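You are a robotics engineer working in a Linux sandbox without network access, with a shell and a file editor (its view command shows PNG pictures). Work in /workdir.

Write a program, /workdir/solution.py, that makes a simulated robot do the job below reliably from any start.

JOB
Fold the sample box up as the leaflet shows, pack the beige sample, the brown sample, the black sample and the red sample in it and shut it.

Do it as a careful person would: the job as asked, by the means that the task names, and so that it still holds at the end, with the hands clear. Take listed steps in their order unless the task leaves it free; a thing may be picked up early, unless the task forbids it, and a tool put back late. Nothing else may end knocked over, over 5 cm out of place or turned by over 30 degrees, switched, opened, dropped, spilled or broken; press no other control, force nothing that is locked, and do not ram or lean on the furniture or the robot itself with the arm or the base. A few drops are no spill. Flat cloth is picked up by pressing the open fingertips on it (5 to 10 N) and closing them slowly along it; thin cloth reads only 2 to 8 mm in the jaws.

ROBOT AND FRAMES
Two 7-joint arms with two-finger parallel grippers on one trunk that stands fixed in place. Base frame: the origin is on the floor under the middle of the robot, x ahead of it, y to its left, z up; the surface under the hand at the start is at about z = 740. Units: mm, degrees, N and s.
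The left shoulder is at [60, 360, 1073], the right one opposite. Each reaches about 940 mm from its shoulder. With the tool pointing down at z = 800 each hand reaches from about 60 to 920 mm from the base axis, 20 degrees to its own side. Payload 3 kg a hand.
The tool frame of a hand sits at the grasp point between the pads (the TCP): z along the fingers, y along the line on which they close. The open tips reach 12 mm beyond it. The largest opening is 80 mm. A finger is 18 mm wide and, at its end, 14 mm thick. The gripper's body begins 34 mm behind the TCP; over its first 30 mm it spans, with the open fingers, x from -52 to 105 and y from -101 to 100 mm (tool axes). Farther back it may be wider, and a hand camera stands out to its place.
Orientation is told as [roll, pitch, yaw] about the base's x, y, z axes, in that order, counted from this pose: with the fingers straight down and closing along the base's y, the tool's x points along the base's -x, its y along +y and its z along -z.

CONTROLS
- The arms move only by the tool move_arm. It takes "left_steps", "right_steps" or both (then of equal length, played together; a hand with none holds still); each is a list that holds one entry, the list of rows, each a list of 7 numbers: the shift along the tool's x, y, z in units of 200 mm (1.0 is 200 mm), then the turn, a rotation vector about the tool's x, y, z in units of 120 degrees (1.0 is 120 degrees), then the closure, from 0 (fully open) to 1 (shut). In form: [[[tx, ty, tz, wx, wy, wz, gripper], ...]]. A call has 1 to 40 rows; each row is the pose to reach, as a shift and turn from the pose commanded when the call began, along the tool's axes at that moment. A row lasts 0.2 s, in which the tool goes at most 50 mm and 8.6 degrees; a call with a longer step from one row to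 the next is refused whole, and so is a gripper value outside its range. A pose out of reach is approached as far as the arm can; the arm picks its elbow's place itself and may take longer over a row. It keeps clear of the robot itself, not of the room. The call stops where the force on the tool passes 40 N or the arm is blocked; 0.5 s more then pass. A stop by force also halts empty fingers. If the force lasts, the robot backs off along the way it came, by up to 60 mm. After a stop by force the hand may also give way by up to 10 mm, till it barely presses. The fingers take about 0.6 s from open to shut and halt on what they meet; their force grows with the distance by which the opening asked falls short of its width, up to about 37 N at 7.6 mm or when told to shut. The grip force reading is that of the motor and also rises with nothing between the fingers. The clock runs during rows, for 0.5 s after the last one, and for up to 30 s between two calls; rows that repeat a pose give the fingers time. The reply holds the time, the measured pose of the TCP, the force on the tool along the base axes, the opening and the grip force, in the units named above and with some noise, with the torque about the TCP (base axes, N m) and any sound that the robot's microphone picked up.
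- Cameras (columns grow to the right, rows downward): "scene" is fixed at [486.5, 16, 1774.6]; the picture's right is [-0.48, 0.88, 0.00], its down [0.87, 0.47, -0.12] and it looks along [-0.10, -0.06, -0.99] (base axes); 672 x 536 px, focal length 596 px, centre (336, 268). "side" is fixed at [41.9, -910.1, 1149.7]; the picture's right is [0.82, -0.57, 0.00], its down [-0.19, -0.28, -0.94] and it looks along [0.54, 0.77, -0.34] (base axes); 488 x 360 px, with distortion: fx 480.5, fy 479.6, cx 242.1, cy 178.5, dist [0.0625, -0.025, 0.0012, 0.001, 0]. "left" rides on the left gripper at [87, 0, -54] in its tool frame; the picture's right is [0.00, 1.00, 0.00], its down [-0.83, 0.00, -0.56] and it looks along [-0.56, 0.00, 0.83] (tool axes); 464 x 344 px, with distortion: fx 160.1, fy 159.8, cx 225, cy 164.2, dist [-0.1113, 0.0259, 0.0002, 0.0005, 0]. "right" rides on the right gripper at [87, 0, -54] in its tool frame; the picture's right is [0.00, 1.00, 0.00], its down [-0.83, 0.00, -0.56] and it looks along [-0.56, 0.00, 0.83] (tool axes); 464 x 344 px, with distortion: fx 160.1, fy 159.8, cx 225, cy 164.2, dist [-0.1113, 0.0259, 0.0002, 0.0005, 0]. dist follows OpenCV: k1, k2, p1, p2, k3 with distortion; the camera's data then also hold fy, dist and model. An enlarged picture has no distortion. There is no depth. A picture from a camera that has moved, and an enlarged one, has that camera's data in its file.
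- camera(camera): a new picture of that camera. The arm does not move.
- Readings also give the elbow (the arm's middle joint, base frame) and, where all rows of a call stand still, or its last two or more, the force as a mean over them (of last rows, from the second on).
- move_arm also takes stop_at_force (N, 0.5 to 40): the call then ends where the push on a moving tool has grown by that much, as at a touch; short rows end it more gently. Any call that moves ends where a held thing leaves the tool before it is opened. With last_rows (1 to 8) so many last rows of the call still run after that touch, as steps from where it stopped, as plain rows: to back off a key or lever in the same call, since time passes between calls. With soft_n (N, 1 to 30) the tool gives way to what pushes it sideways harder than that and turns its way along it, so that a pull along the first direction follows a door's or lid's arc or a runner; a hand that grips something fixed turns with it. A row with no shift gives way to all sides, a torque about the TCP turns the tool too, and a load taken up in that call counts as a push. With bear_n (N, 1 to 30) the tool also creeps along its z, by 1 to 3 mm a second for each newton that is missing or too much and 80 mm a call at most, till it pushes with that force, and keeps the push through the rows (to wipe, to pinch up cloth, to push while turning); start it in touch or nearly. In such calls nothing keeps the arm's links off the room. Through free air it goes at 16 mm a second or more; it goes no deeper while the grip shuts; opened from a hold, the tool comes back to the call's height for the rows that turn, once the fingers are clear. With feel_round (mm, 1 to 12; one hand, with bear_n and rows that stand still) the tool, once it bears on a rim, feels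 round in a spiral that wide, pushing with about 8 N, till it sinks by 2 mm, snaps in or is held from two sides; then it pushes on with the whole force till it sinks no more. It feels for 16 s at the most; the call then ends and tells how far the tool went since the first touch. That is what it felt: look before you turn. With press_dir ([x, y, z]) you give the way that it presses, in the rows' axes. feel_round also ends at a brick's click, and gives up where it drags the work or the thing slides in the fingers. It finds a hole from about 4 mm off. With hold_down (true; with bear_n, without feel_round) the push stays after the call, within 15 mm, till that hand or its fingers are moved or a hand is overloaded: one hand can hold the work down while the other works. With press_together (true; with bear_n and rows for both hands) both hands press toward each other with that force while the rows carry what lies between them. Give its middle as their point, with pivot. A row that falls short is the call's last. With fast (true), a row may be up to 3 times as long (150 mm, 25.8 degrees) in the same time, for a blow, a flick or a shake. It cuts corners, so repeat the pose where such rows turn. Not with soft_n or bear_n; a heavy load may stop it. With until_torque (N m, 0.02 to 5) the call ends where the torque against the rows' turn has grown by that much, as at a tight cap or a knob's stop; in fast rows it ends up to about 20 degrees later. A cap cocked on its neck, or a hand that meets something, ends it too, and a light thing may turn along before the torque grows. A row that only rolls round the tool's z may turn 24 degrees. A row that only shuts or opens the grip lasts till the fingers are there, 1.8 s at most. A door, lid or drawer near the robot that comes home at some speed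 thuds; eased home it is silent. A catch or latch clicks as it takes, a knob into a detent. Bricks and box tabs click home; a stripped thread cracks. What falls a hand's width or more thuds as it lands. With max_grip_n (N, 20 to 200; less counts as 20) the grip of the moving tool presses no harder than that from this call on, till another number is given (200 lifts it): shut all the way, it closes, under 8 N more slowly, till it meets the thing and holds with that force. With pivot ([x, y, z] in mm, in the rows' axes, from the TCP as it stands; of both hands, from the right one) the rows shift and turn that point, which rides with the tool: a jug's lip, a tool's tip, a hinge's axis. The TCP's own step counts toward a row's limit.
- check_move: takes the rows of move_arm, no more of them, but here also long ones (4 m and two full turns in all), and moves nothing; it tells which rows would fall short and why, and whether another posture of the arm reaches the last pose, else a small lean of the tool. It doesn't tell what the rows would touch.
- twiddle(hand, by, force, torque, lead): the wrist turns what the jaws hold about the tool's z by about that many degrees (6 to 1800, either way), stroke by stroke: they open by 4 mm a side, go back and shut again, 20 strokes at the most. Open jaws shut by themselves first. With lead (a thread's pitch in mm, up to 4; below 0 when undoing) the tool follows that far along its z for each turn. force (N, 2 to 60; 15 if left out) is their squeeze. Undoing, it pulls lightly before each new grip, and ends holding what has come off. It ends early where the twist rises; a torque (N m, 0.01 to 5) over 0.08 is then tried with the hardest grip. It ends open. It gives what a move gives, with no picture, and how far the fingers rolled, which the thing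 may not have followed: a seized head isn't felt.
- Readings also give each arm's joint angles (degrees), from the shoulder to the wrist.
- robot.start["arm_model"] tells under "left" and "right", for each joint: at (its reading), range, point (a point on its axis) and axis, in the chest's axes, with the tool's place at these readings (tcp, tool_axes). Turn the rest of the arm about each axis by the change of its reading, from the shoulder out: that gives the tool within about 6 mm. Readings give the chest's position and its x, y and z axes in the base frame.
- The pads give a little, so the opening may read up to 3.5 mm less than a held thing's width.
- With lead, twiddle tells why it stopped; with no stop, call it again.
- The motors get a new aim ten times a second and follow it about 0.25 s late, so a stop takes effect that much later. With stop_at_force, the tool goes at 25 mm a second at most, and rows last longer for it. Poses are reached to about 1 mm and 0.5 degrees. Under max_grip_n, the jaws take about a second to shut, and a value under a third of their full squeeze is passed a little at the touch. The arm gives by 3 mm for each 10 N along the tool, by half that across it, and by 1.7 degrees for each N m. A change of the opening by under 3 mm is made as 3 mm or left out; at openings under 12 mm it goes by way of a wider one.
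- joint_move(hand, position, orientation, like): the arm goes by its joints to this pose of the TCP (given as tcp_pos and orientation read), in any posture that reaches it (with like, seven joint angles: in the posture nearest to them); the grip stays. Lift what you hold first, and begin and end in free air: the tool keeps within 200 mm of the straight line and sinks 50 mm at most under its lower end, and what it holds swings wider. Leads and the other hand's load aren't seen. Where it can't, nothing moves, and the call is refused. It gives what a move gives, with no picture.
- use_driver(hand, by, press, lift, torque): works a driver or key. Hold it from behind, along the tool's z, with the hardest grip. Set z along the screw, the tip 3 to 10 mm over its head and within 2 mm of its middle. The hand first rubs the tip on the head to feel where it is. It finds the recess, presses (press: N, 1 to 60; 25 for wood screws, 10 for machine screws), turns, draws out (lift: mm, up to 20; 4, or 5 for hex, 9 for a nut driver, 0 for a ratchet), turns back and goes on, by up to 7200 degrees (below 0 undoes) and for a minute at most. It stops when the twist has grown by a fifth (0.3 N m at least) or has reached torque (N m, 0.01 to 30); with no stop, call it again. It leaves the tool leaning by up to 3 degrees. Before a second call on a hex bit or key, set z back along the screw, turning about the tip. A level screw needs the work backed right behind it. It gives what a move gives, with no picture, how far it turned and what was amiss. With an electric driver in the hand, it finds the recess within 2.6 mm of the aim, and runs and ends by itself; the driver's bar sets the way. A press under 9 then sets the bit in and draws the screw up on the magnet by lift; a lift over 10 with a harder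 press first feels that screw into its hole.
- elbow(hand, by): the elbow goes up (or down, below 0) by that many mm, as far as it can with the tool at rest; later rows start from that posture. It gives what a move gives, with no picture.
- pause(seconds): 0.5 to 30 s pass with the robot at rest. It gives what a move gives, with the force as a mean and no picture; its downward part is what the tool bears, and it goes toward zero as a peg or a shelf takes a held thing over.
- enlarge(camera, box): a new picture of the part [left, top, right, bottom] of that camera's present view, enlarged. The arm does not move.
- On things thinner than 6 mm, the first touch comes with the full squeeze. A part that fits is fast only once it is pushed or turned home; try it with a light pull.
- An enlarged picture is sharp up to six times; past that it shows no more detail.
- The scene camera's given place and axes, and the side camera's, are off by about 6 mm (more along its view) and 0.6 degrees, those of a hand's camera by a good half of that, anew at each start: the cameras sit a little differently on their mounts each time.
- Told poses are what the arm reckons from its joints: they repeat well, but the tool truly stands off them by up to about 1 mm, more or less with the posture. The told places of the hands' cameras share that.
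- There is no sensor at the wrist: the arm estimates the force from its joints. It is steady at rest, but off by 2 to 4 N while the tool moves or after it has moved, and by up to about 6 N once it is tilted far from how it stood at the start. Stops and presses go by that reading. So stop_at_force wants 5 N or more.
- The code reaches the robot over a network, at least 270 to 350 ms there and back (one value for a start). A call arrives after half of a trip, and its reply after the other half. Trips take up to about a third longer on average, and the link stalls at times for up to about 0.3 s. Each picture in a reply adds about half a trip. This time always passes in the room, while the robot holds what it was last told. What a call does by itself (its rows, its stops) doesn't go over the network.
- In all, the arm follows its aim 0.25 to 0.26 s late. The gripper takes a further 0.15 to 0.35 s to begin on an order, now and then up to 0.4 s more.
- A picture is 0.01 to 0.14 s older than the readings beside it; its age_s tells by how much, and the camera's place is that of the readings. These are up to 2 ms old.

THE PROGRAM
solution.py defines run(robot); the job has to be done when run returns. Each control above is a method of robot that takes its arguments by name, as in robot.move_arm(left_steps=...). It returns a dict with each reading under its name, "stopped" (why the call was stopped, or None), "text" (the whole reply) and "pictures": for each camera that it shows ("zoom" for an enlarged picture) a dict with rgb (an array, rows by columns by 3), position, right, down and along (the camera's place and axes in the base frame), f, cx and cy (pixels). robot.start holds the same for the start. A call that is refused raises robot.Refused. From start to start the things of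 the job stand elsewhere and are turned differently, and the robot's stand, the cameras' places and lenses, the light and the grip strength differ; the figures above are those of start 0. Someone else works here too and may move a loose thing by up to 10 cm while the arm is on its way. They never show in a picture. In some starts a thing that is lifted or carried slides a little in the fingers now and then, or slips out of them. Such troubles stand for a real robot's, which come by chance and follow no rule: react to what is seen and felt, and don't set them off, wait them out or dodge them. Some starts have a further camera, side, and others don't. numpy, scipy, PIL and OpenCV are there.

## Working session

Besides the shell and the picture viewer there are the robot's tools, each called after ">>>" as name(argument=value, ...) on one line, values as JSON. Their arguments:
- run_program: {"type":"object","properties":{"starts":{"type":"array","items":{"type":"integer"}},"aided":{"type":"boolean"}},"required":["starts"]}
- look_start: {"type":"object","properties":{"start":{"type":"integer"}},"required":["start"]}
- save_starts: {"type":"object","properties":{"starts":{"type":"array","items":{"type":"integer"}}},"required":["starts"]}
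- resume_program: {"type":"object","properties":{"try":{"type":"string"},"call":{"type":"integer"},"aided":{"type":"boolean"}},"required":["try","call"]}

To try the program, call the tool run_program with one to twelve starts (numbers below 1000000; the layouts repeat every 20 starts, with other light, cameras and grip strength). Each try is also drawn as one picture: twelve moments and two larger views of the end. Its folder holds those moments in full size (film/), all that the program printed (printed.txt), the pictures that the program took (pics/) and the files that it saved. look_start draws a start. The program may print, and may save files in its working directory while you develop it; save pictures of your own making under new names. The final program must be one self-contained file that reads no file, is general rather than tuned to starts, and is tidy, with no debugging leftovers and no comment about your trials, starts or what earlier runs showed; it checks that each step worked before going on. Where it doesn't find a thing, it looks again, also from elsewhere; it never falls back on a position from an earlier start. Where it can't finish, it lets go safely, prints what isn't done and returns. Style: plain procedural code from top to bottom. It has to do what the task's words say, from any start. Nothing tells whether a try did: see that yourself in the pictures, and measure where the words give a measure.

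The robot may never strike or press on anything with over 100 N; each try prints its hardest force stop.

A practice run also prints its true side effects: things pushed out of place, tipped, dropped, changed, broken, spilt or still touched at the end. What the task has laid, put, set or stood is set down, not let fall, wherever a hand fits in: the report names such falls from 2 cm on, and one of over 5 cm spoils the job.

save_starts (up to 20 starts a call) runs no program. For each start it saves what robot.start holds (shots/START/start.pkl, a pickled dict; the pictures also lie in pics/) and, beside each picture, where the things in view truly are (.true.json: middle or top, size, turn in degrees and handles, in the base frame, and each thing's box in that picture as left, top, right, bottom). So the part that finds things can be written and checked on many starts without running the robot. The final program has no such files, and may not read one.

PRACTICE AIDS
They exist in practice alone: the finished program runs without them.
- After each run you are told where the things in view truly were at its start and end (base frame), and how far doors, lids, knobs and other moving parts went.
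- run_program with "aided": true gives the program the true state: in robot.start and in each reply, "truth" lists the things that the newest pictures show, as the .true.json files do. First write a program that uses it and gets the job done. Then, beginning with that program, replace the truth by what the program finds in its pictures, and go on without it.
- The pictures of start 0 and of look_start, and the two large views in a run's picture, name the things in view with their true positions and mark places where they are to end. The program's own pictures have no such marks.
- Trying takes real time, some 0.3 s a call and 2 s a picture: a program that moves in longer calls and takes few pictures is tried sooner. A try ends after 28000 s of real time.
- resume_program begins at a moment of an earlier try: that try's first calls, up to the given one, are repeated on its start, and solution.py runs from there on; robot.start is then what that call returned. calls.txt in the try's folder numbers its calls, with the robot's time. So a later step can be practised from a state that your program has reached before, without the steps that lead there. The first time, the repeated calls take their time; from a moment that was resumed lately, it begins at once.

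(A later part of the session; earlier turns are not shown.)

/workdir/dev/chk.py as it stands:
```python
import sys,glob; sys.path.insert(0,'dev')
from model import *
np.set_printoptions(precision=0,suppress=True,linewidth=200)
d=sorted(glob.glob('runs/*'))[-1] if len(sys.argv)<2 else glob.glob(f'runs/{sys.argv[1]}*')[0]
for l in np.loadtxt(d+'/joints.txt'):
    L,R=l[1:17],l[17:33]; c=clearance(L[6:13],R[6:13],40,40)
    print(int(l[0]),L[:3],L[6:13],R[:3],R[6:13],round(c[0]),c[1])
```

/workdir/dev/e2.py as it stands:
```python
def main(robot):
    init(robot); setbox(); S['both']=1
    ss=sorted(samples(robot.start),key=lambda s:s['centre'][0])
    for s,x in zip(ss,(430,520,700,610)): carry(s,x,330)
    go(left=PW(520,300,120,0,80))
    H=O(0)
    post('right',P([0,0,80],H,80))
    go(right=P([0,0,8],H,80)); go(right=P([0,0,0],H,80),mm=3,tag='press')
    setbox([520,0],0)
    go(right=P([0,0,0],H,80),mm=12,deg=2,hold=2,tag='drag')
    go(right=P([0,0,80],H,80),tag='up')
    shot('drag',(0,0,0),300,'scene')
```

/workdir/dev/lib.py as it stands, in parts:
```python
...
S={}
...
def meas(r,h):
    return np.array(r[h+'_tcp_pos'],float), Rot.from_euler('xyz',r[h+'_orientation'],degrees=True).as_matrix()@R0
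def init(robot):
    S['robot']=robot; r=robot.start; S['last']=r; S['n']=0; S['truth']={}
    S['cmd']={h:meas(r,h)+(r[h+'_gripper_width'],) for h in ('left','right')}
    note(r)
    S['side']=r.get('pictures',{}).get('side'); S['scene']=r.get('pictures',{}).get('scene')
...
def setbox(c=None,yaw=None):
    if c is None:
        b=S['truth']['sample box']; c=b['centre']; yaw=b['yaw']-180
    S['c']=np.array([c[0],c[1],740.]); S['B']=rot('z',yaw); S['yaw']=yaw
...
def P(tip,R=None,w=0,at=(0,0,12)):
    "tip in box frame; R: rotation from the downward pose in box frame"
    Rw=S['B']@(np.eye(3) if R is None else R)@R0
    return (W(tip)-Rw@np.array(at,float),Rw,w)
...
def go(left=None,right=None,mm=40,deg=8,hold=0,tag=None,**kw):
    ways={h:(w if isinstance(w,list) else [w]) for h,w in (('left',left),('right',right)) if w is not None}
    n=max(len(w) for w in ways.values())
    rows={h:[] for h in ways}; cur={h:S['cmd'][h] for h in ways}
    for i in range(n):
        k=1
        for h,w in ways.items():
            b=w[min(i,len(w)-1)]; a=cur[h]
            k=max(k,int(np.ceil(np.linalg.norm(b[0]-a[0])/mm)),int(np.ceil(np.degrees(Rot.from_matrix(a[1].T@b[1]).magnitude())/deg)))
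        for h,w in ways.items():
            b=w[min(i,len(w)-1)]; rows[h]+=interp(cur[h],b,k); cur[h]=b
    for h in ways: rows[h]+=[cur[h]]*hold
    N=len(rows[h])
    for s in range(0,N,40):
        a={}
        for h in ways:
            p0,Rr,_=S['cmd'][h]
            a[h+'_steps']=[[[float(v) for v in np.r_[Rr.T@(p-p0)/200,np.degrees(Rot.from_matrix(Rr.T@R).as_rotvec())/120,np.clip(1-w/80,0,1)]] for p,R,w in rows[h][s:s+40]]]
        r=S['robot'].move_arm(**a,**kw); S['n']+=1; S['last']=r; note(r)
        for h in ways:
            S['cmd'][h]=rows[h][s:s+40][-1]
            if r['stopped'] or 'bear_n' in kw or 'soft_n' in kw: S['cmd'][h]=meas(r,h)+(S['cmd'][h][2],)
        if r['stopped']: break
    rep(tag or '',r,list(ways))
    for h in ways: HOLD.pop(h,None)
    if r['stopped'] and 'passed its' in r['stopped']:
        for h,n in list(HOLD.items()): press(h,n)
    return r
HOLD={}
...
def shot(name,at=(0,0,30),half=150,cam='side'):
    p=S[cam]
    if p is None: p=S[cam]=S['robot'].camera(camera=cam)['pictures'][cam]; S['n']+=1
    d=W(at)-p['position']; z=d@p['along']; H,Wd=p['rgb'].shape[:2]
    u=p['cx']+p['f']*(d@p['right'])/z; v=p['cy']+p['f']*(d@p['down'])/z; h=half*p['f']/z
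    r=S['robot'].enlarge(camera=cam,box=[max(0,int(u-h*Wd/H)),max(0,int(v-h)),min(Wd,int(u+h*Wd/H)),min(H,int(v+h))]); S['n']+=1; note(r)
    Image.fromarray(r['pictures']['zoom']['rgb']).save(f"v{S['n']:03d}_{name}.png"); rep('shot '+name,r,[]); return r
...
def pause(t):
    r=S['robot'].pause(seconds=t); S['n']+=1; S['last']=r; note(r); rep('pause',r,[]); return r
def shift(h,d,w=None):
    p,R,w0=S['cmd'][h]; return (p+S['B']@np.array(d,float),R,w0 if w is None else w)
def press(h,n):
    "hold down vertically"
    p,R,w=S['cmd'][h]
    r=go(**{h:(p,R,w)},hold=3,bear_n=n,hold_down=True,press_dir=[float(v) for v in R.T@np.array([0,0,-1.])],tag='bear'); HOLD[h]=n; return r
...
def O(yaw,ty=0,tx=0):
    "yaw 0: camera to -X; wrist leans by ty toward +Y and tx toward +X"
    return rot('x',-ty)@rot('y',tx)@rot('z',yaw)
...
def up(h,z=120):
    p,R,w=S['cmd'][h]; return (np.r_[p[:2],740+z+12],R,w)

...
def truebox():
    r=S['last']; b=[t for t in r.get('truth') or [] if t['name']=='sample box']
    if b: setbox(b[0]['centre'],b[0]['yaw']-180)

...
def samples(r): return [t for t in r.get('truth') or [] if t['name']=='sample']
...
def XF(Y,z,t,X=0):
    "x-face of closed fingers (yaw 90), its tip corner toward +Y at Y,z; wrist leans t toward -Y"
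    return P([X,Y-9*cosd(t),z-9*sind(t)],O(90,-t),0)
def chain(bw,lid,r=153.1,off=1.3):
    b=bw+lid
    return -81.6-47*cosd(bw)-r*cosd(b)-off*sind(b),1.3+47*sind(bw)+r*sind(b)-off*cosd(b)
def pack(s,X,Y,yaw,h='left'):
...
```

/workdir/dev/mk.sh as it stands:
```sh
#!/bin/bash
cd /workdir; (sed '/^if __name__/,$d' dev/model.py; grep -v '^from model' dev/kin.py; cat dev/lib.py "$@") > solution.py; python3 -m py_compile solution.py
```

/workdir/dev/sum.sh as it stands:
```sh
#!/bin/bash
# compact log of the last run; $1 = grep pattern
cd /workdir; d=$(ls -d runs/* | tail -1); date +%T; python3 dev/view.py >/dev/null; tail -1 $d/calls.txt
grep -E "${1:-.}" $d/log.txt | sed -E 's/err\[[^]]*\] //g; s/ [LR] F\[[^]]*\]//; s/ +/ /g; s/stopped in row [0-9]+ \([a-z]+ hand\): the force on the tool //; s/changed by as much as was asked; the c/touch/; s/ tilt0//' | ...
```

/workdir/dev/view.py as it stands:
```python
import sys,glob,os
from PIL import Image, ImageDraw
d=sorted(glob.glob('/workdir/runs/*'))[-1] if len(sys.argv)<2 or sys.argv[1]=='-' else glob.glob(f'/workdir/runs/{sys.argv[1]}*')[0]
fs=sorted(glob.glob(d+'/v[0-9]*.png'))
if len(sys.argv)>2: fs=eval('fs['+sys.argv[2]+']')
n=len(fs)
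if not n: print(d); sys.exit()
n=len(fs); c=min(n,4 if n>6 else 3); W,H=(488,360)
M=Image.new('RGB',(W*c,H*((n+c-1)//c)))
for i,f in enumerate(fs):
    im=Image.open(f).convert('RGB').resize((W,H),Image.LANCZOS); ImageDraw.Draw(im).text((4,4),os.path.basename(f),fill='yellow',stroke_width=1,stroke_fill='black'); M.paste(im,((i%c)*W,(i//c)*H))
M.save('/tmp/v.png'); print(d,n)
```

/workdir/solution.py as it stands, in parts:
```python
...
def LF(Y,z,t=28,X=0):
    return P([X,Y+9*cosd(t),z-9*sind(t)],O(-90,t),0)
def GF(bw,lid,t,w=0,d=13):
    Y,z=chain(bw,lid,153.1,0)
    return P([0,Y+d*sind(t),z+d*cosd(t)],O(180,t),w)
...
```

```bash
cd /workdir && python3 dev/chk.py | sed -n '44,66p' | cut -c1-70; sed -n '53,64p' runs/042_start18/log.txt | cut -c1-100; grep -n '' runs/042_start18/calls.txt | sed -n '160,170p' | tr '\n' ';'
```

```text
44 [611.  53. 784.] [-26.  58.  49. 114. -33.  20. -54.] [ 523. -183. 
45 [610.  52. 784.] [-26.  58.  49. 114. -33.  20. -54.] [ 523. -182. 
46 [611.  53. 784.] [-26.  58.  49. 114. -33.  20. -54.] [ 523. -184. 
47 [611.  52. 784.] [-26.  58.  49. 114. -33.  20. -54.] [ 523. -336. 
48 [611.  53. 784.] [-26.  58.  49. 114. -33.  20. -54.] [ 523. -326. 
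49 [610.  54. 784.] [-26.  58.  50. 114. -33.  20. -55.] [ 523. -200. 
50 [613.  59. 784.] [-27.  58.  50. 114. -33.  21. -55.] [ 526. -133. 
51 [612.  56. 784.] [-26.  58.  50. 114. -33.  20. -55.] [ 523. -305. 
52 [612.  56. 784.] [-26.  58.  50. 114. -33.  20. -55.] [ 523. -305. 
53 [525. 200. 865.] [-39.  22.  55. 137. -33.  35. -48.] [ 523. -305. 
56 [432. 334. 786.] [-47.  19.  39. 155. -53.  16. -47.] [ 523. -305. 
59 [432. 334. 761.] [-40.  24.  31. 152. -63.  14. -39.] [ 523. -305. 
60 [432. 334. 762.] [-40.  24.  31. 152. -63.  14. -40.] [ 523. -305. 
61 [478.  12. 769.] [  8.  36.  28. 124. -37.  28.  65.] [ 523. -305. 
62 [479.  13. 764.] [  9.  37.  28. 124. -37.  28.  65.] [ 523. -305. 
63 [479.  13. 764.] [  9.  37.  28. 124. -37.  28.  65.] [ 523. -305. 
64 [477.   9. 831.] [  4.  28.  34. 127. -29.  33.  61.] [ 523. -305. 
67 [520. 330. 783.] [-42.  29.  38. 140. -47.  24. -52.] [ 523. -305. 
70 [442. 340. 784.] [-45.  20.  37. 154. -50.  16. -50.] [ 523. -305. 
73 [442. 340. 759.] [-38.  25.  29. 151. -59.  14. -43.] [ 523. -305. 
74 [442. 340. 759.] [-38.  25.  29. 151. -59.  14. -43.] [ 523. -305. 
75 [575.   9. 768.] [ 10.  44.  25. 108. -30.  35.  54.] [ 523. -305. 
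76 [575.   9. 762.] [  9.  45.  26. 107. -32.  35.  55.] [ 523. -305. 
[53]  442.0 L tip[  2.4 203.6 112.9] err[2.4 3.5 2.9] F[-0.4  0.1 -2.4] w79.9 g0 R F[ 1.8  0.6 -0.2]
[56] at sample 446.2 L tip[-93.7 331.8  34.1] err[3.3 3.7 4.1] F[-0.6 -0.4 -1.9] w79.9 g0 R F[ 1.3 -
[59] down 448.6 L tip[-94.  332.1   9.3] err[3.  4.  3.3] F[-0.3  0.2 -2.5] w79.9 g0 R F[ 1.8 -0.4 -
[60] grip 450.6 L tip[-94.  331.9   9.7] err[3.  3.8 3.7] F[ 0.6  0.3 -3.2] w65.2 g24 R F[ 2.  -0.3 
[61] carry 454.7 L tip[-47.6  10.6  17. ] err[1.4 3.5 1. ] F[-1.1 -0.6 -1.9] w65.2 g24 R F[ 1.7  0.5
[62] down 456.5 L tip[-47.3  11.3  12.5] err[0. 0. 0.] F[-0.8  0.2 -2.2] w65.2 g24 R F[ 2.   0.5 -1.
[63] open 458.2 L tip[-47.3  11.3  12.5] err[0. 0. 0.] F[-0.7  0.2 -2.7] w73.4 g0 R F[ 2.   0.4 -1.7
[64] up 459.5 L tip[-49.    6.8  79.1] err[ 0.  -0.3 -0.9] F[ 0.5  1.2 -2.8] w73.4 g0 R F[ 2.9  0.2 
[67] at sample 465.1 L tip[ -6.5 328.   30.8] err[-0.5  0.   0.8] F[-1.8  0.3 -1.5] w79.9 g0 R F[ 2.
[70] at sample 469.1 L tip[-84.2 338.1  31.6] err[-1.2 -0.9  1.6] F[ 0.4  1.  -2.2] w79.9 g0 R F[ 1.
[73] down 471.4 L tip[-84.  337.9   7.3] err[-1.  -1.1  1.3] F[-1.2  0.1 -2.5] w79.9 g0 R F[ 1.2  0.
[74] grip 473.4 L tip[-83.9 338.4   7.1] err[-0.9 -0.6  1.1] F[-1.1  0.3 -2.9] w65.2 g24 R F[ 1.6  0
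160:160 403.6 s move_arm;161:161 405.0 s move_arm;162:162 406.6 s move_arm;163:163 409.3 s move_arm;164:164 410.8 s move_arm;165:165 413.1 s move_arm;166:166 414.6 s move_arm;167:167 418.9 s move_arm;168:168 420.7 s move_arm;169:169 423.6 s move_arm;170:170 425.8 s joint_move;
```

```bash
cd /workdir
python3 - <<'EOF'
s=open('dev/lib.py').read()
s=s.replace("""        for h,n in list(HOLD.items()): press(h,n)""","""        for h in ('left','right'): S['cmd'][h]=meas(r,h)+(S['cmd'][h][2],)
        for h,n in list(HOLD.items()): press(h,n)""")
e=open('dev/e3.py').read()
s+=e[:e.index('def main')]
open('dev/lib.py','w').write(s)
EOF
cat > dev/e3.py <<'EOF'
def main(robot):
    init(robot); S['both']=1
    setbox(); S['cmd']['right']=S['cmd']['right'][:2]+(0,); S['cmd']['left']=S['cmd']['left'][:2]+(0,)
    HL=O(-90,30)
    G=lambda w,**k: go(right=w,**k)
    G([GF(0.72*b,0.28*b,min(45,b-16)) for b in range(10,81,10)],mm=20,hold=10,tag='lift')
    G([GF(0.8*b,0.2*b,min(45,b-14)) for b in range(70,19,-10)],mm=25,hold=1,tag='back')
    G(GF(16,4,6,50),tag='open')
    G([GF(16,4,6,50,70),GF(16,4,6,0,90)],mm=25,hold=1,tag='off')
    G([P([0,-330,150],O(135),0),XF(-310,120,40),XF(-300,52,40)],mm=30,hold=1,tag='low')
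    G([XF(*chain(b,l,r),t) for b,l,r,t in((16,4,140,40),(26,8,135,40),(38,12,130,40),(50,15,125,40))],mm=12,hold=1,tag='lift')
    shot('lift',(0,-80,60),200)
    G([XF(*chain(b,l,r),t) for b,l,r,t in((62,18,115,40),(74,20,85,40),(88,22,50,40))],mm=12,hold=25,tag='wall')
    shot('wall',(0,-80,60),200)
    G([XF(*chain(b,l,r),t) for b,l,r,t in((70,18,85,40),(55,14,115,40),(38,10,130,40))]+[XF(-290,100,40),XF(-300,150,25)],mm=25,hold=1,tag='rel')
    go(left=shift('left',[0,0,0],30),tag='open'); go(left=[P([87,50,90],HL,30),P([0,200,110],O(-90),80)]); truebox()
    for X,Y,yaw in ((-49,7,0),(49,7,0),(0,7,0),(0,-52,-90)):
        ss=sorted([s for s in samples(robot.camera(camera='scene'))+samples(robot.camera(camera='left')) if s['centre'][1]>200],key=lambda s:s['centre'][0]); S['n']+=2
        pack(ss[0],X,Y,yaw)
    go(left=LF(170,110,15)); truebox()
    shot('packed',(0,-40,60),200)
    G([XF(-260,110,35)]+[XF(*chain(b,l,r),t) for b,l,r,t in((40,12,130,35),(55,15,128,32),(70,18,124,28),(84,27,118,25),(89,40,108,25),(89,52,98,25),(89,64,90,25))],mm=10,hold=1,tag='s1')
    shot('s1',(0,0,60),150)
EOF
dev/mk.sh dev/e3.py
```

```text
(no output)
```

>>> resume_program(try="042_start18", call=166, aided=true)

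```text
start 18: the program ran to its end; ended at 562 s after 66 calls; force stops 0; side effects: sample box lid is still touched; picture: runs/043_start18/film.png
truly, at the start (base frame, mm): sample box middle [500.0, -123.0, 741.0], turned 166.0 degrees; sample middle [681.0, 218.0, 749.0], turned 77.0 degrees; sample box inside top [500.0, -125.0, 743.0], turned 166.0 degrees; sample middle [537.0, 168.0, 749.0], turned 127.0 degrees; sample middle [688.0, 109.0, 749.0], turned -169.0 degrees; sample middle [444.0, 159.0, 749.0], turned -108.0 degrees; sample box back wall middle [476.0, -226.0, 741.0], turned to -0.0 degrees (shut 90.0, open 0.0); sample box right back ear middle [369.0, -200.0, 741.0], turned to 0.0 degrees (shut 90.0, open 0.0); sample box left back ear middle [583.0, -251.0, 741.0], turned to 0.0 degrees (shut 90.0, open 0.0); sample box right side middle [393.0, -98.0, 741.0], turned to -0.0 degrees (shut 90.0, open 0.0); sample box left side middle [607.0, -149.0, 741.0], turned to 0.0 degrees (shut 90.0, open 0.0); sample box lid middle [452.0, -323.0, 741.0], turned to -0.0 degrees (shut 90.0, open 0.0); sample box front wall middle [525.0, -21.0, 741.0], turned to -0.0 degrees (shut 90.0, open 0.0); sample box right lid wing middle [354.0, -303.0, 741.0], turned to 0.0 degrees (shut 90.0, open 0.0); sample box left lid wing middle [549.0, -349.0, 741.0], turned to 0.0 degrees (shut 90.0, open 0.0); sample box wall top middle [531.0, 5.0, 741.0], turned to -0.0 degrees (shut 90.0, open 0.0)
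truly, at the end (base frame, mm): sample box middle [511.0, 70.0, 741.0], turned 180.0 degrees; sample middle [627.0, 171.0, 749.0], turned 171.0 degrees; sample box inside top [511.0, 68.0, 743.0], turned 180.0 degrees; sample middle [564.0, 75.0, 752.0], turned -90.0 degrees; sample middle [493.0, 71.0, 752.0], turned -90.0 degrees; sample middle [448.0, 77.0, 752.0], turned 90.0 degrees; sample box lid middle [510.0, 3.0, 864.0], turned to 10.9 degrees (shut 90.0, open 0.0); sample box back wall middle [510.0, -12.0, 765.0], turned to 90.1 degrees (shut 90.0, open 0.0); sample box wall top middle [511.0, 148.0, 789.0], turned to 84.1 degrees (shut 90.0, open 0.0); sample box left lid wing middle [592.0, 21.0, 863.0], turned to 91.1 degrees (shut 90.0, open 0.0); sample box left back ear middle [570.0, -9.0, 765.0], turned to 89.6 degrees (shut 90.0, open 0.0); sample box right back ear middle [450.0, -8.0, 765.0], turned to 89.6 degrees (shut 90.0, open 0.0); sample box right lid wing middle [428.0, 22.0, 863.0], turned to 90.1 degrees (shut 90.0, open 0.0); sample box front wall middle [511.0, 152.0, 765.0], turned to 89.4 degrees (shut 90.0, open 0.0); sample box inner wall middle [511.0, 145.0, 766.0], turned to 95.0 degrees (shut 90.0, open 0.0); sample box lid flap middle [510.0, 36.0, 940.0], turned to 75.8 degrees (shut 90.0, open 0.0)
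truly, parts that move: sample box back wall turns from 90 (shut) to 0 (open) degrees: -0 at the start, -0.2 to 90.5 on the way, 90.1 at the end; sample box right back ear turns from 90 (shut) to 0 (open) degrees: 0 at the start, 0 to 90 on the way, 89.6 at the end; sample box left back ear turns from 90 (shut) to 0 (open) degrees: 0 at the start, 0 to 90 on the way, 89.6 at the end; sample box right side turns from 90 (shut) to 0 (open) degrees: -0 at the start, -0 to 88.9 on the way, 88.9 at the end; sample box left side turns from 90 (shut) to 0 (open) degrees: 0 at the start, 0 to 90 on the way, 89.9 at the end; sample box lid turns from 90 (shut) to 0 (open) degrees: -0 at the start, -0 to 17.1 on the way, 10.9 at the end; sample box front wall turns from 90 (shut) to 0 (open) degrees: -0 at the start, -0 to 89.5 on the way, 89.4 at the end; sample box right lid wing turns from 90 (shut) to 0 (open) degrees: 0 at the start, 0 to 152.7 on the way, 90.1 at the end
```

```bash
cd /workdir && dev/sum.sh 'click|pause|rel |lift|back|wall|ABORT|passed|packed|off|s1|low' 'sF|sN|ebF|ebN|in|fw|top|efN|efF'
```

```text
01:00:08
232 561.4 s enlarge
[1] lift 420.7 R tip[ 0.3 -124.2 201.1] F[-2.9 -1.2 4.6] w2.9 g24 | bw=62 lid=17 flap=57 wF=91 wN=90 box[1. 0. 2.] dy0 | 
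[2] back 424.2 R tip[ 0.8 -269.3 79.8] F[-0.2 3. 0.3] w2.9 g24 | lid=2 flap=77 wF=91 wN=90 box[1. 0. 2.] dy0 | 
[4] off 427.8 R tip[ 0.4 -261.5 156.7] F[ 1.1 -0.6 -0.7] w0.0 g18 | lid=2 flap=76 wF=91 wN=90 box[0. 1. 2.] dy0 | 
[5] low 432.2 R tip[ -0.1 -307.3 46.8] F[ 2.5 0.6 -1.9] w0.0 g18 | lid=2 flap=76 wF=91 wN=90 box[0. 1. 2.] dy0 | 
[6] lift 436.5 R tip[ 0.2 -173.4 144.4] F[ 2.1 -0.9 -3.4] w0.0 g18 | bw=53 lid=10 flap=76 wF=91 wN=90 box[0. 1. 2.] dy0 | 
[8] shot lift | bw=53 lid=10 flap=76 wF=91 wN=90 box[0. 1. 2.] dy0 | 
[9] wall 446.0 R tip[ 0.5 -75.8 89.1] F[ 2.1 -1.8 0.2] w0.0 g18 | bw=90 lid=15 wF=91 wN=90 box[0. 2. 1.] dy0 | 
[10] shot wall | bw=90 lid=15 wF=91 wN=90 box[0. 2. 1.] dy0 | 
[11] rel 450.8 R tip[ -0.1 -308.6 146.1] F[ 1.5 0.9 -2. ] w0.0 g17 | bw=43 lid=5 flap=76 wF=91 box[0. 1. 2.] dy0 | 
[63] shot packed | bw=41 lid=4 flap=76 wF=91 wN=90 box[0. 0. 1.] dy0 | 
[65] s1 561.0 R tip[ 1.1 -11.8 86.9] F[ 1.7 -0.4 -0.8] w0.0 g17 | bw=90 lid=11 flap=76 wF=91 wN=90 box[ 0. 73. 2.] dy0 | 
[66] shot s1 | bw=90 lid=11 flap=76 wF=91 wN=90 box[ 0. 73. 1.] dy0 | 
```

View /tmp/v.png

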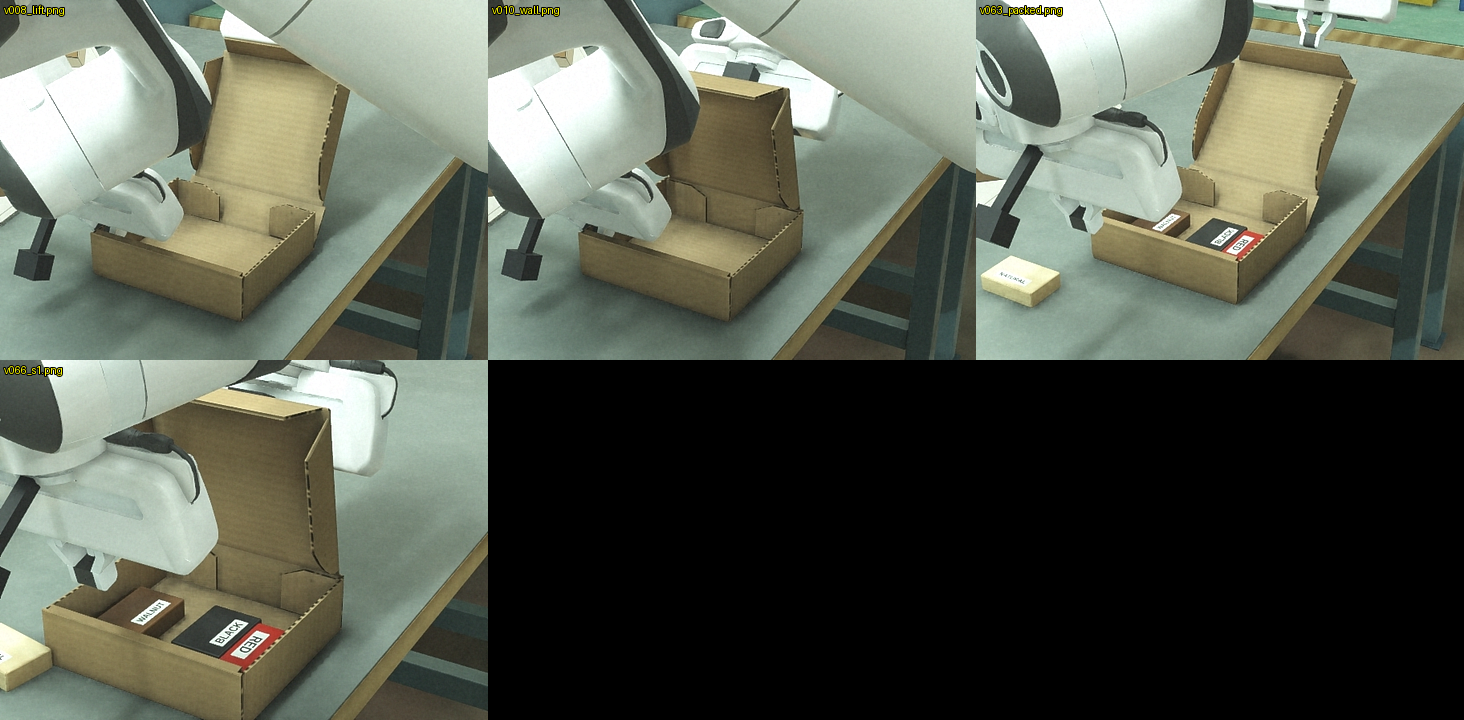

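```bash
cd /workdir && dev/sum.sh 'grip|carry|down|at sample' 'sF|sN|ebF|ebN|in|fw|top|efN|efF|bw|lid|flap|wF|wN' | cut -c1-250; grep -n 'held thing' runs/043_start18/log.txt | cut -c150-400
```

```text
01:00:18
232 561.4 s enlarge
[16] at sample 458.6 L tip[-93.9 332.4 29.1] F[ 0.3 -0.5 -1.7] w79.6 g0 | box[0. 0. 1.] dy0 | 
[19] down 460.8 L tip[-94.3 332.7 5.1] F[-0.5 0.6 -1.8] w79.6 g0 | box[0. 0. 1.] dy0 | 
[20] grip 462.9 L tip[-94.2 332.8 5. ] F[-0.1 0.8 -2.1] w65.5 g24 | box[0. 0. 1.] dy0 | 
[21] carry 467.0 L tip[-48.6 6.8 15.5] F[ 0.2 0.9 -1.6] w65.5 g24 | box[0. 0. 1.] dy0 | 
[22] down 469.1 L tip[-49.1 8.1 7.8] F[-0.1 0.5 -1.9] w65.5 g24 | box[0. 0. 1.] dy0 | touch
[27] at sample 477.7 L tip[ -4. 332.4 29.4] F[-0.5 0.7 -3. ] w79.9 g0 | box[0. 0. 1.] dy0 | 
[30] at sample 481.7 L tip[-81.2 342.9 29.3] F[-0.9 0.5 -1.5] w79.9 g0 | box[0. 0. 1.] dy0 | 
[33] down 483.8 L tip[-82.1 343.1 5.5] F[ 0.5 0.2 -0.6] w79.9 g0 | box[0. 0. 1.] dy0 | 
[34] grip 486.0 L tip[-81.7 343.1 5.5] F[ 0.1 0.5 -1.2] w65.5 g24 | box[0. 0. 1.] dy0 | 
[35] carry 490.1 L tip[49.7 7. 16.2] F[-0.5 0.6 -2.9] w65.5 g24 | box[0. 0. 1.] dy0 | 
[36] down 492.2 L tip[49.8 6.4 8.4] F[ 0.2 0.8 -0.2] w65.5 g24 | box[0. 0. 1.] dy0 | touch
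[41] at sample 500.9 L tip[ 85.4 332.5 30.1] F[ 0.4 1. -2. ] w79.9 g0 | box[0. 0. 1.] dy0 | 
[44] down 503.9 L tip[ 85.6 332.8 6.7] F[-0.9 -0.8 -3. ] w79.9 g0 | box[0. 0. 1.] dy0 | 
[45] grip 505.9 L tip[ 85.6 332.7 6.6] F[-0.9 -0.9 -3. ] w65.2 g24 | box[0. 0. 1.] dy0 | 
[46] carry 509.9 L tip[-0.2 7.3 16.8] F[ 0.2 -0.4 -1.9] w65.2 g24 | box[0. 0. 1.] dy0 | 
[47] down 511.9 L tip[-0.4 7.2 9.7] F[-1.2 0.1 -2.1] w65.2 g24 | box[0. 0. 1.] dy0 | touch
[52] at sample 520.8 L tip[177.5 332.7 31.2] F[ 1.3 1. -1.8] w79.9 g0 | box[0. 0. 1.] dy0 | 
[55] down 523.0 L tip[177.1 331.6 6.9] F[-0.9 1.6 -1.1] w79.9 g0 | box[0. 0. 1.] dy0 | 
[56] grip 525.1 L tip[177. 332. 6.7] F[-0.8 1.9 -1.4] w65.2 g24 | box[0. 0. 1.] dy0 | 
[57] carry 527.8 L tip[ 70.8 101.7 75.6] F[-0.3 0.5 -0.6] w0.0 g9 | box[0. 0. 1.] dy0 | stopped in row 9 (left hand): the held thing left the tool; the commanded pose is now the 
[59] down 545.2 L tip[ 13.1 -25.5 21.1] F[0.7 0.4 1.2] w0.0 g19 | box[0. 0. 1.] dy0 | changed by as much as was asked; the 
4 flap=76 wF=91 wN=90  box[0. 0. 1.] dy0 tilt0 | stopped in row 9 (left hand): the held thing left the tool; the commanded pose is now the 
```

```bash
cd /workdir
cat > dev/e3.py <<'EOF'
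def main(robot):
    init(robot); S['both']=1
    setbox(); S['cmd']['right']=S['cmd']['right'][:2]+(0,); S['cmd']['left']=S['cmd']['left'][:2]+(0,)
    G=lambda w,**k: go(right=w,**k)
    go(left=[LF(75,85),LF(75,60)],hold=1); go(left=LF(75,48),mm=2,hold=1,tag='hold')
    G([XF(-260,110,35)]+[XF(*chain(b,l,r),t) for b,l,r,t in((40,6,132,35),(55,10,132,32),(70,15,130,28),(84,24,128,25),(89,38,125,25))],mm=10,hold=1,tag='s1')
    go(left=[LF(80,65),LF(125,80,22)],tag='off')
    G([XF(*chain(b,l,r),t) for b,l,r,t in((89,48,115,25),(89,58,102,25),(89,68,90,25))],mm=8,hold=1,tag='s2')
    shot('s2',(0,30,60),120)
    go(left=[LF(100,90,22),LF(82,86,22),LF(70,80,22),LF(64,76,22)],mm=6,hold=1,tag='tuck')
    shot('tuck',(0,30,60),120)
    go(left=[LF(66,66,22),LF(68,57,22)],right=[XF(*chain(89,l,90),25) for l in (73,78)],mm=4,hold=1,tag='s3')
    shot('s3',(0,30,60),120)
    go(left=[LF(80,60,22),LF(150,90,22)],mm=10,tag='away')
    G([XF(*chain(90,84,100),20),XF(*chain(90,96,110),15)],mm=4,hold=1,stop_at_force=25,tag='s4')
    pause(8)
    shot('s4',(0,0,60),150)
    G(up('right',170),tag='off'); pause(5); pause(30)
    shot('off',(0,0,60),150)
EOF
dev/mk.sh dev/e3.py; sed -n '228,230p' runs/043_start18/calls.txt
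```

```text
228 550.2 s move_arm
229 550.6 s enlarge
230 559.8 s move_arm
```

>>> resume_program(try="043_start18", call=229, aided=true)

```text
start 18: the program ran to its end; ended at 622 s after 19 calls; force stops 0; side effects: none; picture: runs/044_start18/film.png
truly, at the start (base frame, mm): sample box middle [500.0, -123.0, 741.0], turned 166.0 degrees; sample middle [681.0, 218.0, 749.0], turned 77.0 degrees; sample box inside top [500.0, -125.0, 743.0], turned 166.0 degrees; sample middle [537.0, 168.0, 749.0], turned 127.0 degrees; sample middle [688.0, 109.0, 749.0], turned -169.0 degrees; sample middle [444.0, 159.0, 749.0], turned -108.0 degrees; sample box back wall middle [476.0, -226.0, 741.0], turned to -0.0 degrees (shut 90.0, open 0.0); sample box right back ear middle [369.0, -200.0, 741.0], turned to 0.0 degrees (shut 90.0, open 0.0); sample box left back ear middle [583.0, -251.0, 741.0], turned to 0.0 degrees (shut 90.0, open 0.0); sample box right side middle [393.0, -98.0, 741.0], turned to -0.0 degrees (shut 90.0, open 0.0); sample box left side middle [607.0, -149.0, 741.0], turned to 0.0 degrees (shut 90.0, open 0.0); sample box lid middle [452.0, -323.0, 741.0], turned to -0.0 degrees (shut 90.0, open 0.0); sample box front wall middle [525.0, -21.0, 741.0], turned to -0.0 degrees (shut 90.0, open 0.0); sample box right lid wing middle [354.0, -303.0, 741.0], turned to 0.0 degrees (shut 90.0, open 0.0); sample box left lid wing middle [549.0, -349.0, 741.0], turned to 0.0 degrees (shut 90.0, open 0.0); sample box wall top middle [531.0, 5.0, 741.0], turned to -0.0 degrees (shut 90.0, open 0.0)
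truly, at the end (base frame, mm): sample box middle [553.0, 7.0, 741.0], turned -178.0 degrees; sample middle [690.0, 252.0, 749.0], turned -180.0 degrees; sample box inside top [553.0, 5.0, 743.0], turned -178.0 degrees; sample middle [520.0, 330.0, 749.0], turned 180.0 degrees; sample middle [610.0, 330.0, 749.0], turned -180.0 degrees; sample middle [449.0, 173.0, 749.0], turned 45.0 degrees; sample box wall top middle [550.0, 85.0, 789.0], turned to 84.1 degrees (shut 90.0, open 0.0); sample box front wall middle [550.0, 89.0, 765.0], turned to 89.4 degrees (shut 90.0, open 0.0); sample box lid flap middle [550.0, 77.0, 772.0], turned to 87.7 degrees (shut 90.0, open 0.0); sample box inner wall middle [550.0, 82.0, 766.0], turned to 95.0 degrees (shut 90.0, open 0.0); sample box lid middle [553.0, 0.0, 790.0], turned to 91.7 degrees (shut 90.0, open 0.0); sample box back wall middle [556.0, -76.0, 765.0], turned to 87.2 degrees (shut 90.0, open 0.0); sample box left lid wing middle [635.0, 6.0, 772.0], turned to 91.1 degrees (shut 90.0, open 0.0); sample box right lid wing middle [471.0, 0.0, 772.0], turned to 90.0 degrees (shut 90.0, open 0.0); sample box right side middle [466.0, 3.0, 765.0], turned to 89.4 degrees (shut 90.0, open 0.0); sample box left side middle [639.0, 10.0, 765.0], turned to 89.9 degrees (shut 90.0, open 0.0)
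truly, parts that move: sample box back wall turns from 90 (shut) to 0 (open) degrees: -0 at the start, -0 to 90.5 on the way, 87.2 at the end; sample box right back ear turns from 90 (shut) to 0 (open) degrees: 0 at the start, 0 to 90 on the way, 89.7 at the end; sample box left back ear turns from 90 (shut) to 0 (open) degrees: 0 at the start, 0 to 90 on the way, 89.7 at the end; sample box right side turns from 90 (shut) to 0 (open) degrees: -0 at the start, -0 to 89.4 on the way, 89.4 at the end; sample box left side turns from 90 (shut) to 0 (open) degrees: 0 at the start, 0 to 90 on the way, 89.9 at the end; sample box lid turns from 90 (shut) to 0 (open) degrees: -0 at the start, -0 to 92.3 on the way, 91.7 at the end; sample box front wall turns from 90 (shut) to 0 (open) degrees: -0 at the start, -0 to 90 on the way, 89.4 at the end; sample box right lid wing turns from 90 (shut) to 0 (open) degrees: 0 at the start, 0 to 90.1 on the way, 90 at the end
```

```bash
cd /workdir && dev/sum.sh '.' 'sF|sN|ebF|ebN|in|fw|top|efN|efF' | grep -v shot
```

```text
01:04:54
248 621.3 s enlarge
[1] 543.1 L tip[ 0.8 82.7 55.6] F[ 1. 1. -0.8] w0.0 g19 | lid=4 flap=76 wN=90 box[0. 0. 1.] dy0 | 
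[2] hold 545.5 L tip[ 0.6 82. 48.9] F[-3. 2.9 12.8] w0.0 g19 | lid=4 flap=76 wN=90 box[0. 0. 1.] dy0 | 
[3] s1 554.0 R tip[ -0.5 -17. 145.2] F[ 1.8 -1. -0.7] w0.0 g17 | lid=36 flap=76 wF=91 wN=90 box[0. 0. 2.] dy0 | 
[4] off 555.5 L tip[ 0.2 133.4 76.5] F[ 1. 1.5 -1.3] w0.0 g19 | bw=90 lid=33 flap=76 wF=91 wN=90 box[0.3 9. 1. ] dy0 | 
[5] s2 558.4 R tip[-0.3 -8.7 81.2] F[0.6 0.7 0.4] w0.0 g17 | bw=90 lid=62 flap=76 wF=91 wN=90 box[-0.5 13. 1. ] dy0 | 
[8] tuck 563.4 L tip[ 0.5 71.9 73. ] F[ 1.1 2.8 -0.7] w0.0 g18 | bw=90 lid=62 flap=123 wF=91 wN=90 box[ 0.5 13. 1. ] dy0 | 
[10] s3 566.4 L tip[ 0.9 76.9 53.1] F[-0.1 3.9 -2.3] w0.0 g18 R tip[ 0.2 -4.1 69.6] F[ 0.2 -1.9 6.6] w0.0 g17 | bw=90 lid=74 flap=125 wF=91 wN=90 box[ 0.5 14. 1. ] dy0 | 
[12] away 570.0 L tip[ 0.1 157.8 86.5] F[ 0.1 1.3 -2. ] w0.0 g19 | bw=90 lid=78 flap=96 wF=91 wN=90 box[-0.5 13. 1. ] dy0 | 
[13] s4 573.0 R tip[ 2.2 17. 50.1] F[0.5 0.5 1.5] w0.0 g17 | bw=90 lid=92 flap=88 wF=91 wN=90 box[ 2. 28.9 1. ] dy0 | changed by as much as was asked; the
[14] pause 581.9 R F[ 0.3 -0.1 2.3] | bw=90 lid=92 flap=88 wF=91 wN=90 box[ 2. 28.9 1. ] dy0 | 
[16] off 584.2 R tip[ 2.9 15.5 169.8] F[ 1.4 0.1 -0.2] w0.0 g18 | bw=87 lid=92 flap=88 wF=91 wN=90 box[ 2. 28.9 1. ] dy0 | 
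[17] pause 590.0 R F[ 1.4 0.2 -0.3] | bw=87 lid=92 flap=88 wF=91 wN=90 box[ 2. 28.9 1. ] dy0 | 
[18] pause 620.9 R F[ 1.4 0.4 -0.2] | bw=87 lid=92 flap=88 wF=91 wN=90 box[ 2. 28.9 1. ] dy0 | 
```

View /tmp/v.png

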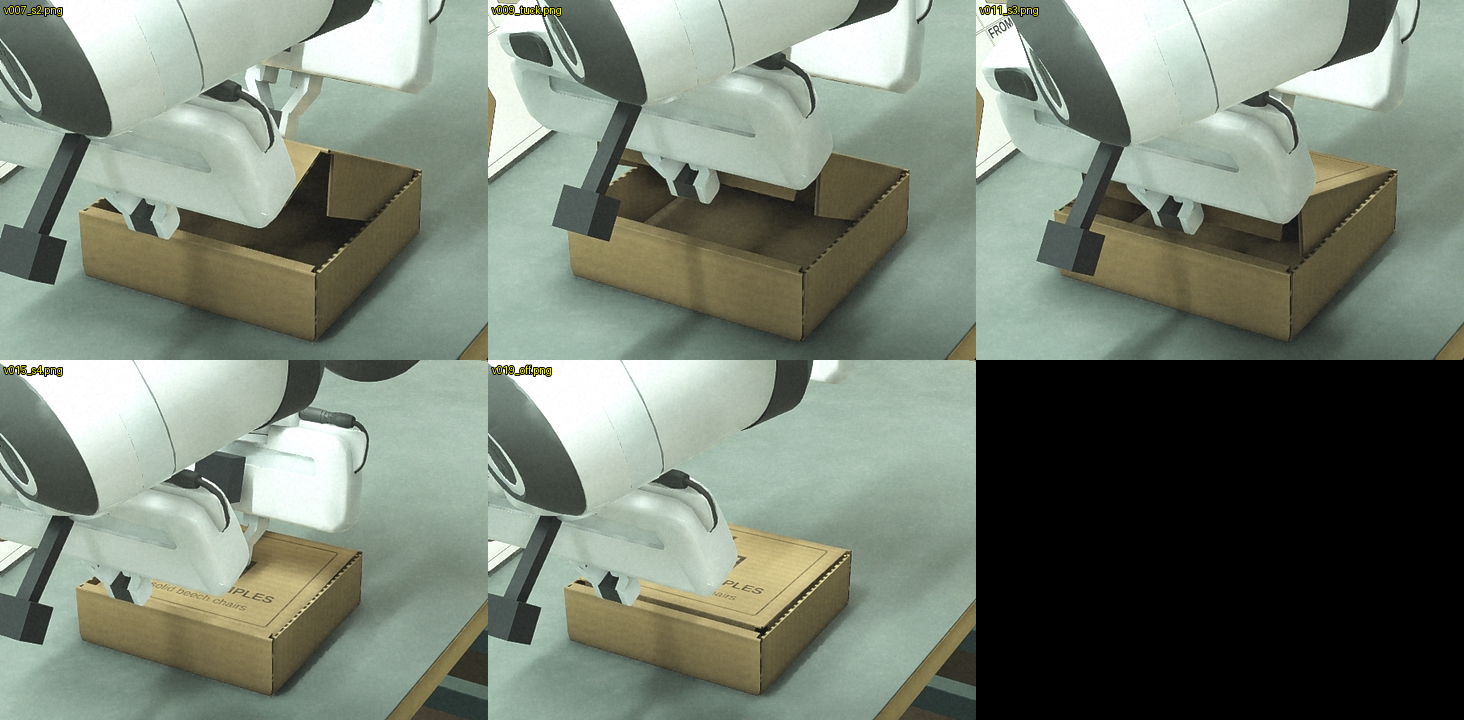

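```bash
cd /workdir
cp dev/e3.py dev/e4_shut.py; cat dev/tops.py | head -30; python3 - <<'EOF'
from PIL import Image
M=Image.new('RGB',(5*400,4*319))
for i in range(20):
    im=Image.open(f'/workdir/shots/{i}/pics/000_scene.png').convert('RGB').resize((400,319),Image.LANCZOS); M.paste(im,((i%5)*400,(i//5)*319))
M.save('/tmp/v.png')
EOF
```

```text
import pickle, json, numpy as np, cv2
def proj(p,X):
    d=X-p['position']; z=d@p['along']; x=d@p['right']/z; y=d@p['down']/z
    if 'dist' in p:
        k1,k2,p1,p2,k3=p['dist']; r=x*x+y*y; f=1+k1*r+k2*r*r
        x,y=x*f+2*p1*x*y+p2*(r+2*x*x), y*f+p1*(r+2*y*y)+2*p2*x*y
    return p['cx']+p['f']*x, p['cy']+p.get('fy',p['f'])*y
s=0.36
tiles=[]
for i in range(20):
    d=pickle.load(open(f'shots/{i}/start.pkl','rb')); p=d['pictures']['scene']
    Y,X=np.meshgrid(np.arange(600,-760,-1/s),np.arange(1050,100,-1/s))
    u,v=proj(p,np.stack([X,Y,np.full_like(X,740)],-1))
    im=cv2.remap(p['rgb'],u.astype('f4'),v.astype('f4'),cv2.INTER_LINEAR)[...,::-1].copy()
    px=lambda x,y:(int((600-y)*s),int((1050-x)*s))
    for x in range(200,1001,200): cv2.line(im,px(x,600),px(x,560),(0,255,255),1); cv2.putText(im,str(x),px(x,555),0,0.3,(0,255,255))
    cv2.line(im,px(100,0),px(1050,0),(0,255,255),1)
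    for sy in (360,-360): cv2.circle(im,px(60,sy),int(760*s),(255,0,255),1)
    cv2.putText(im,str(i),(440,20),0,0.7,(0,0,255),2)
    tiles.append(im)
M=np.vstack([np.hstack(tiles[k:k+4]) for k in range(0,20,4)]); cv2.imwrite('/tmp/tops.png',M)
```

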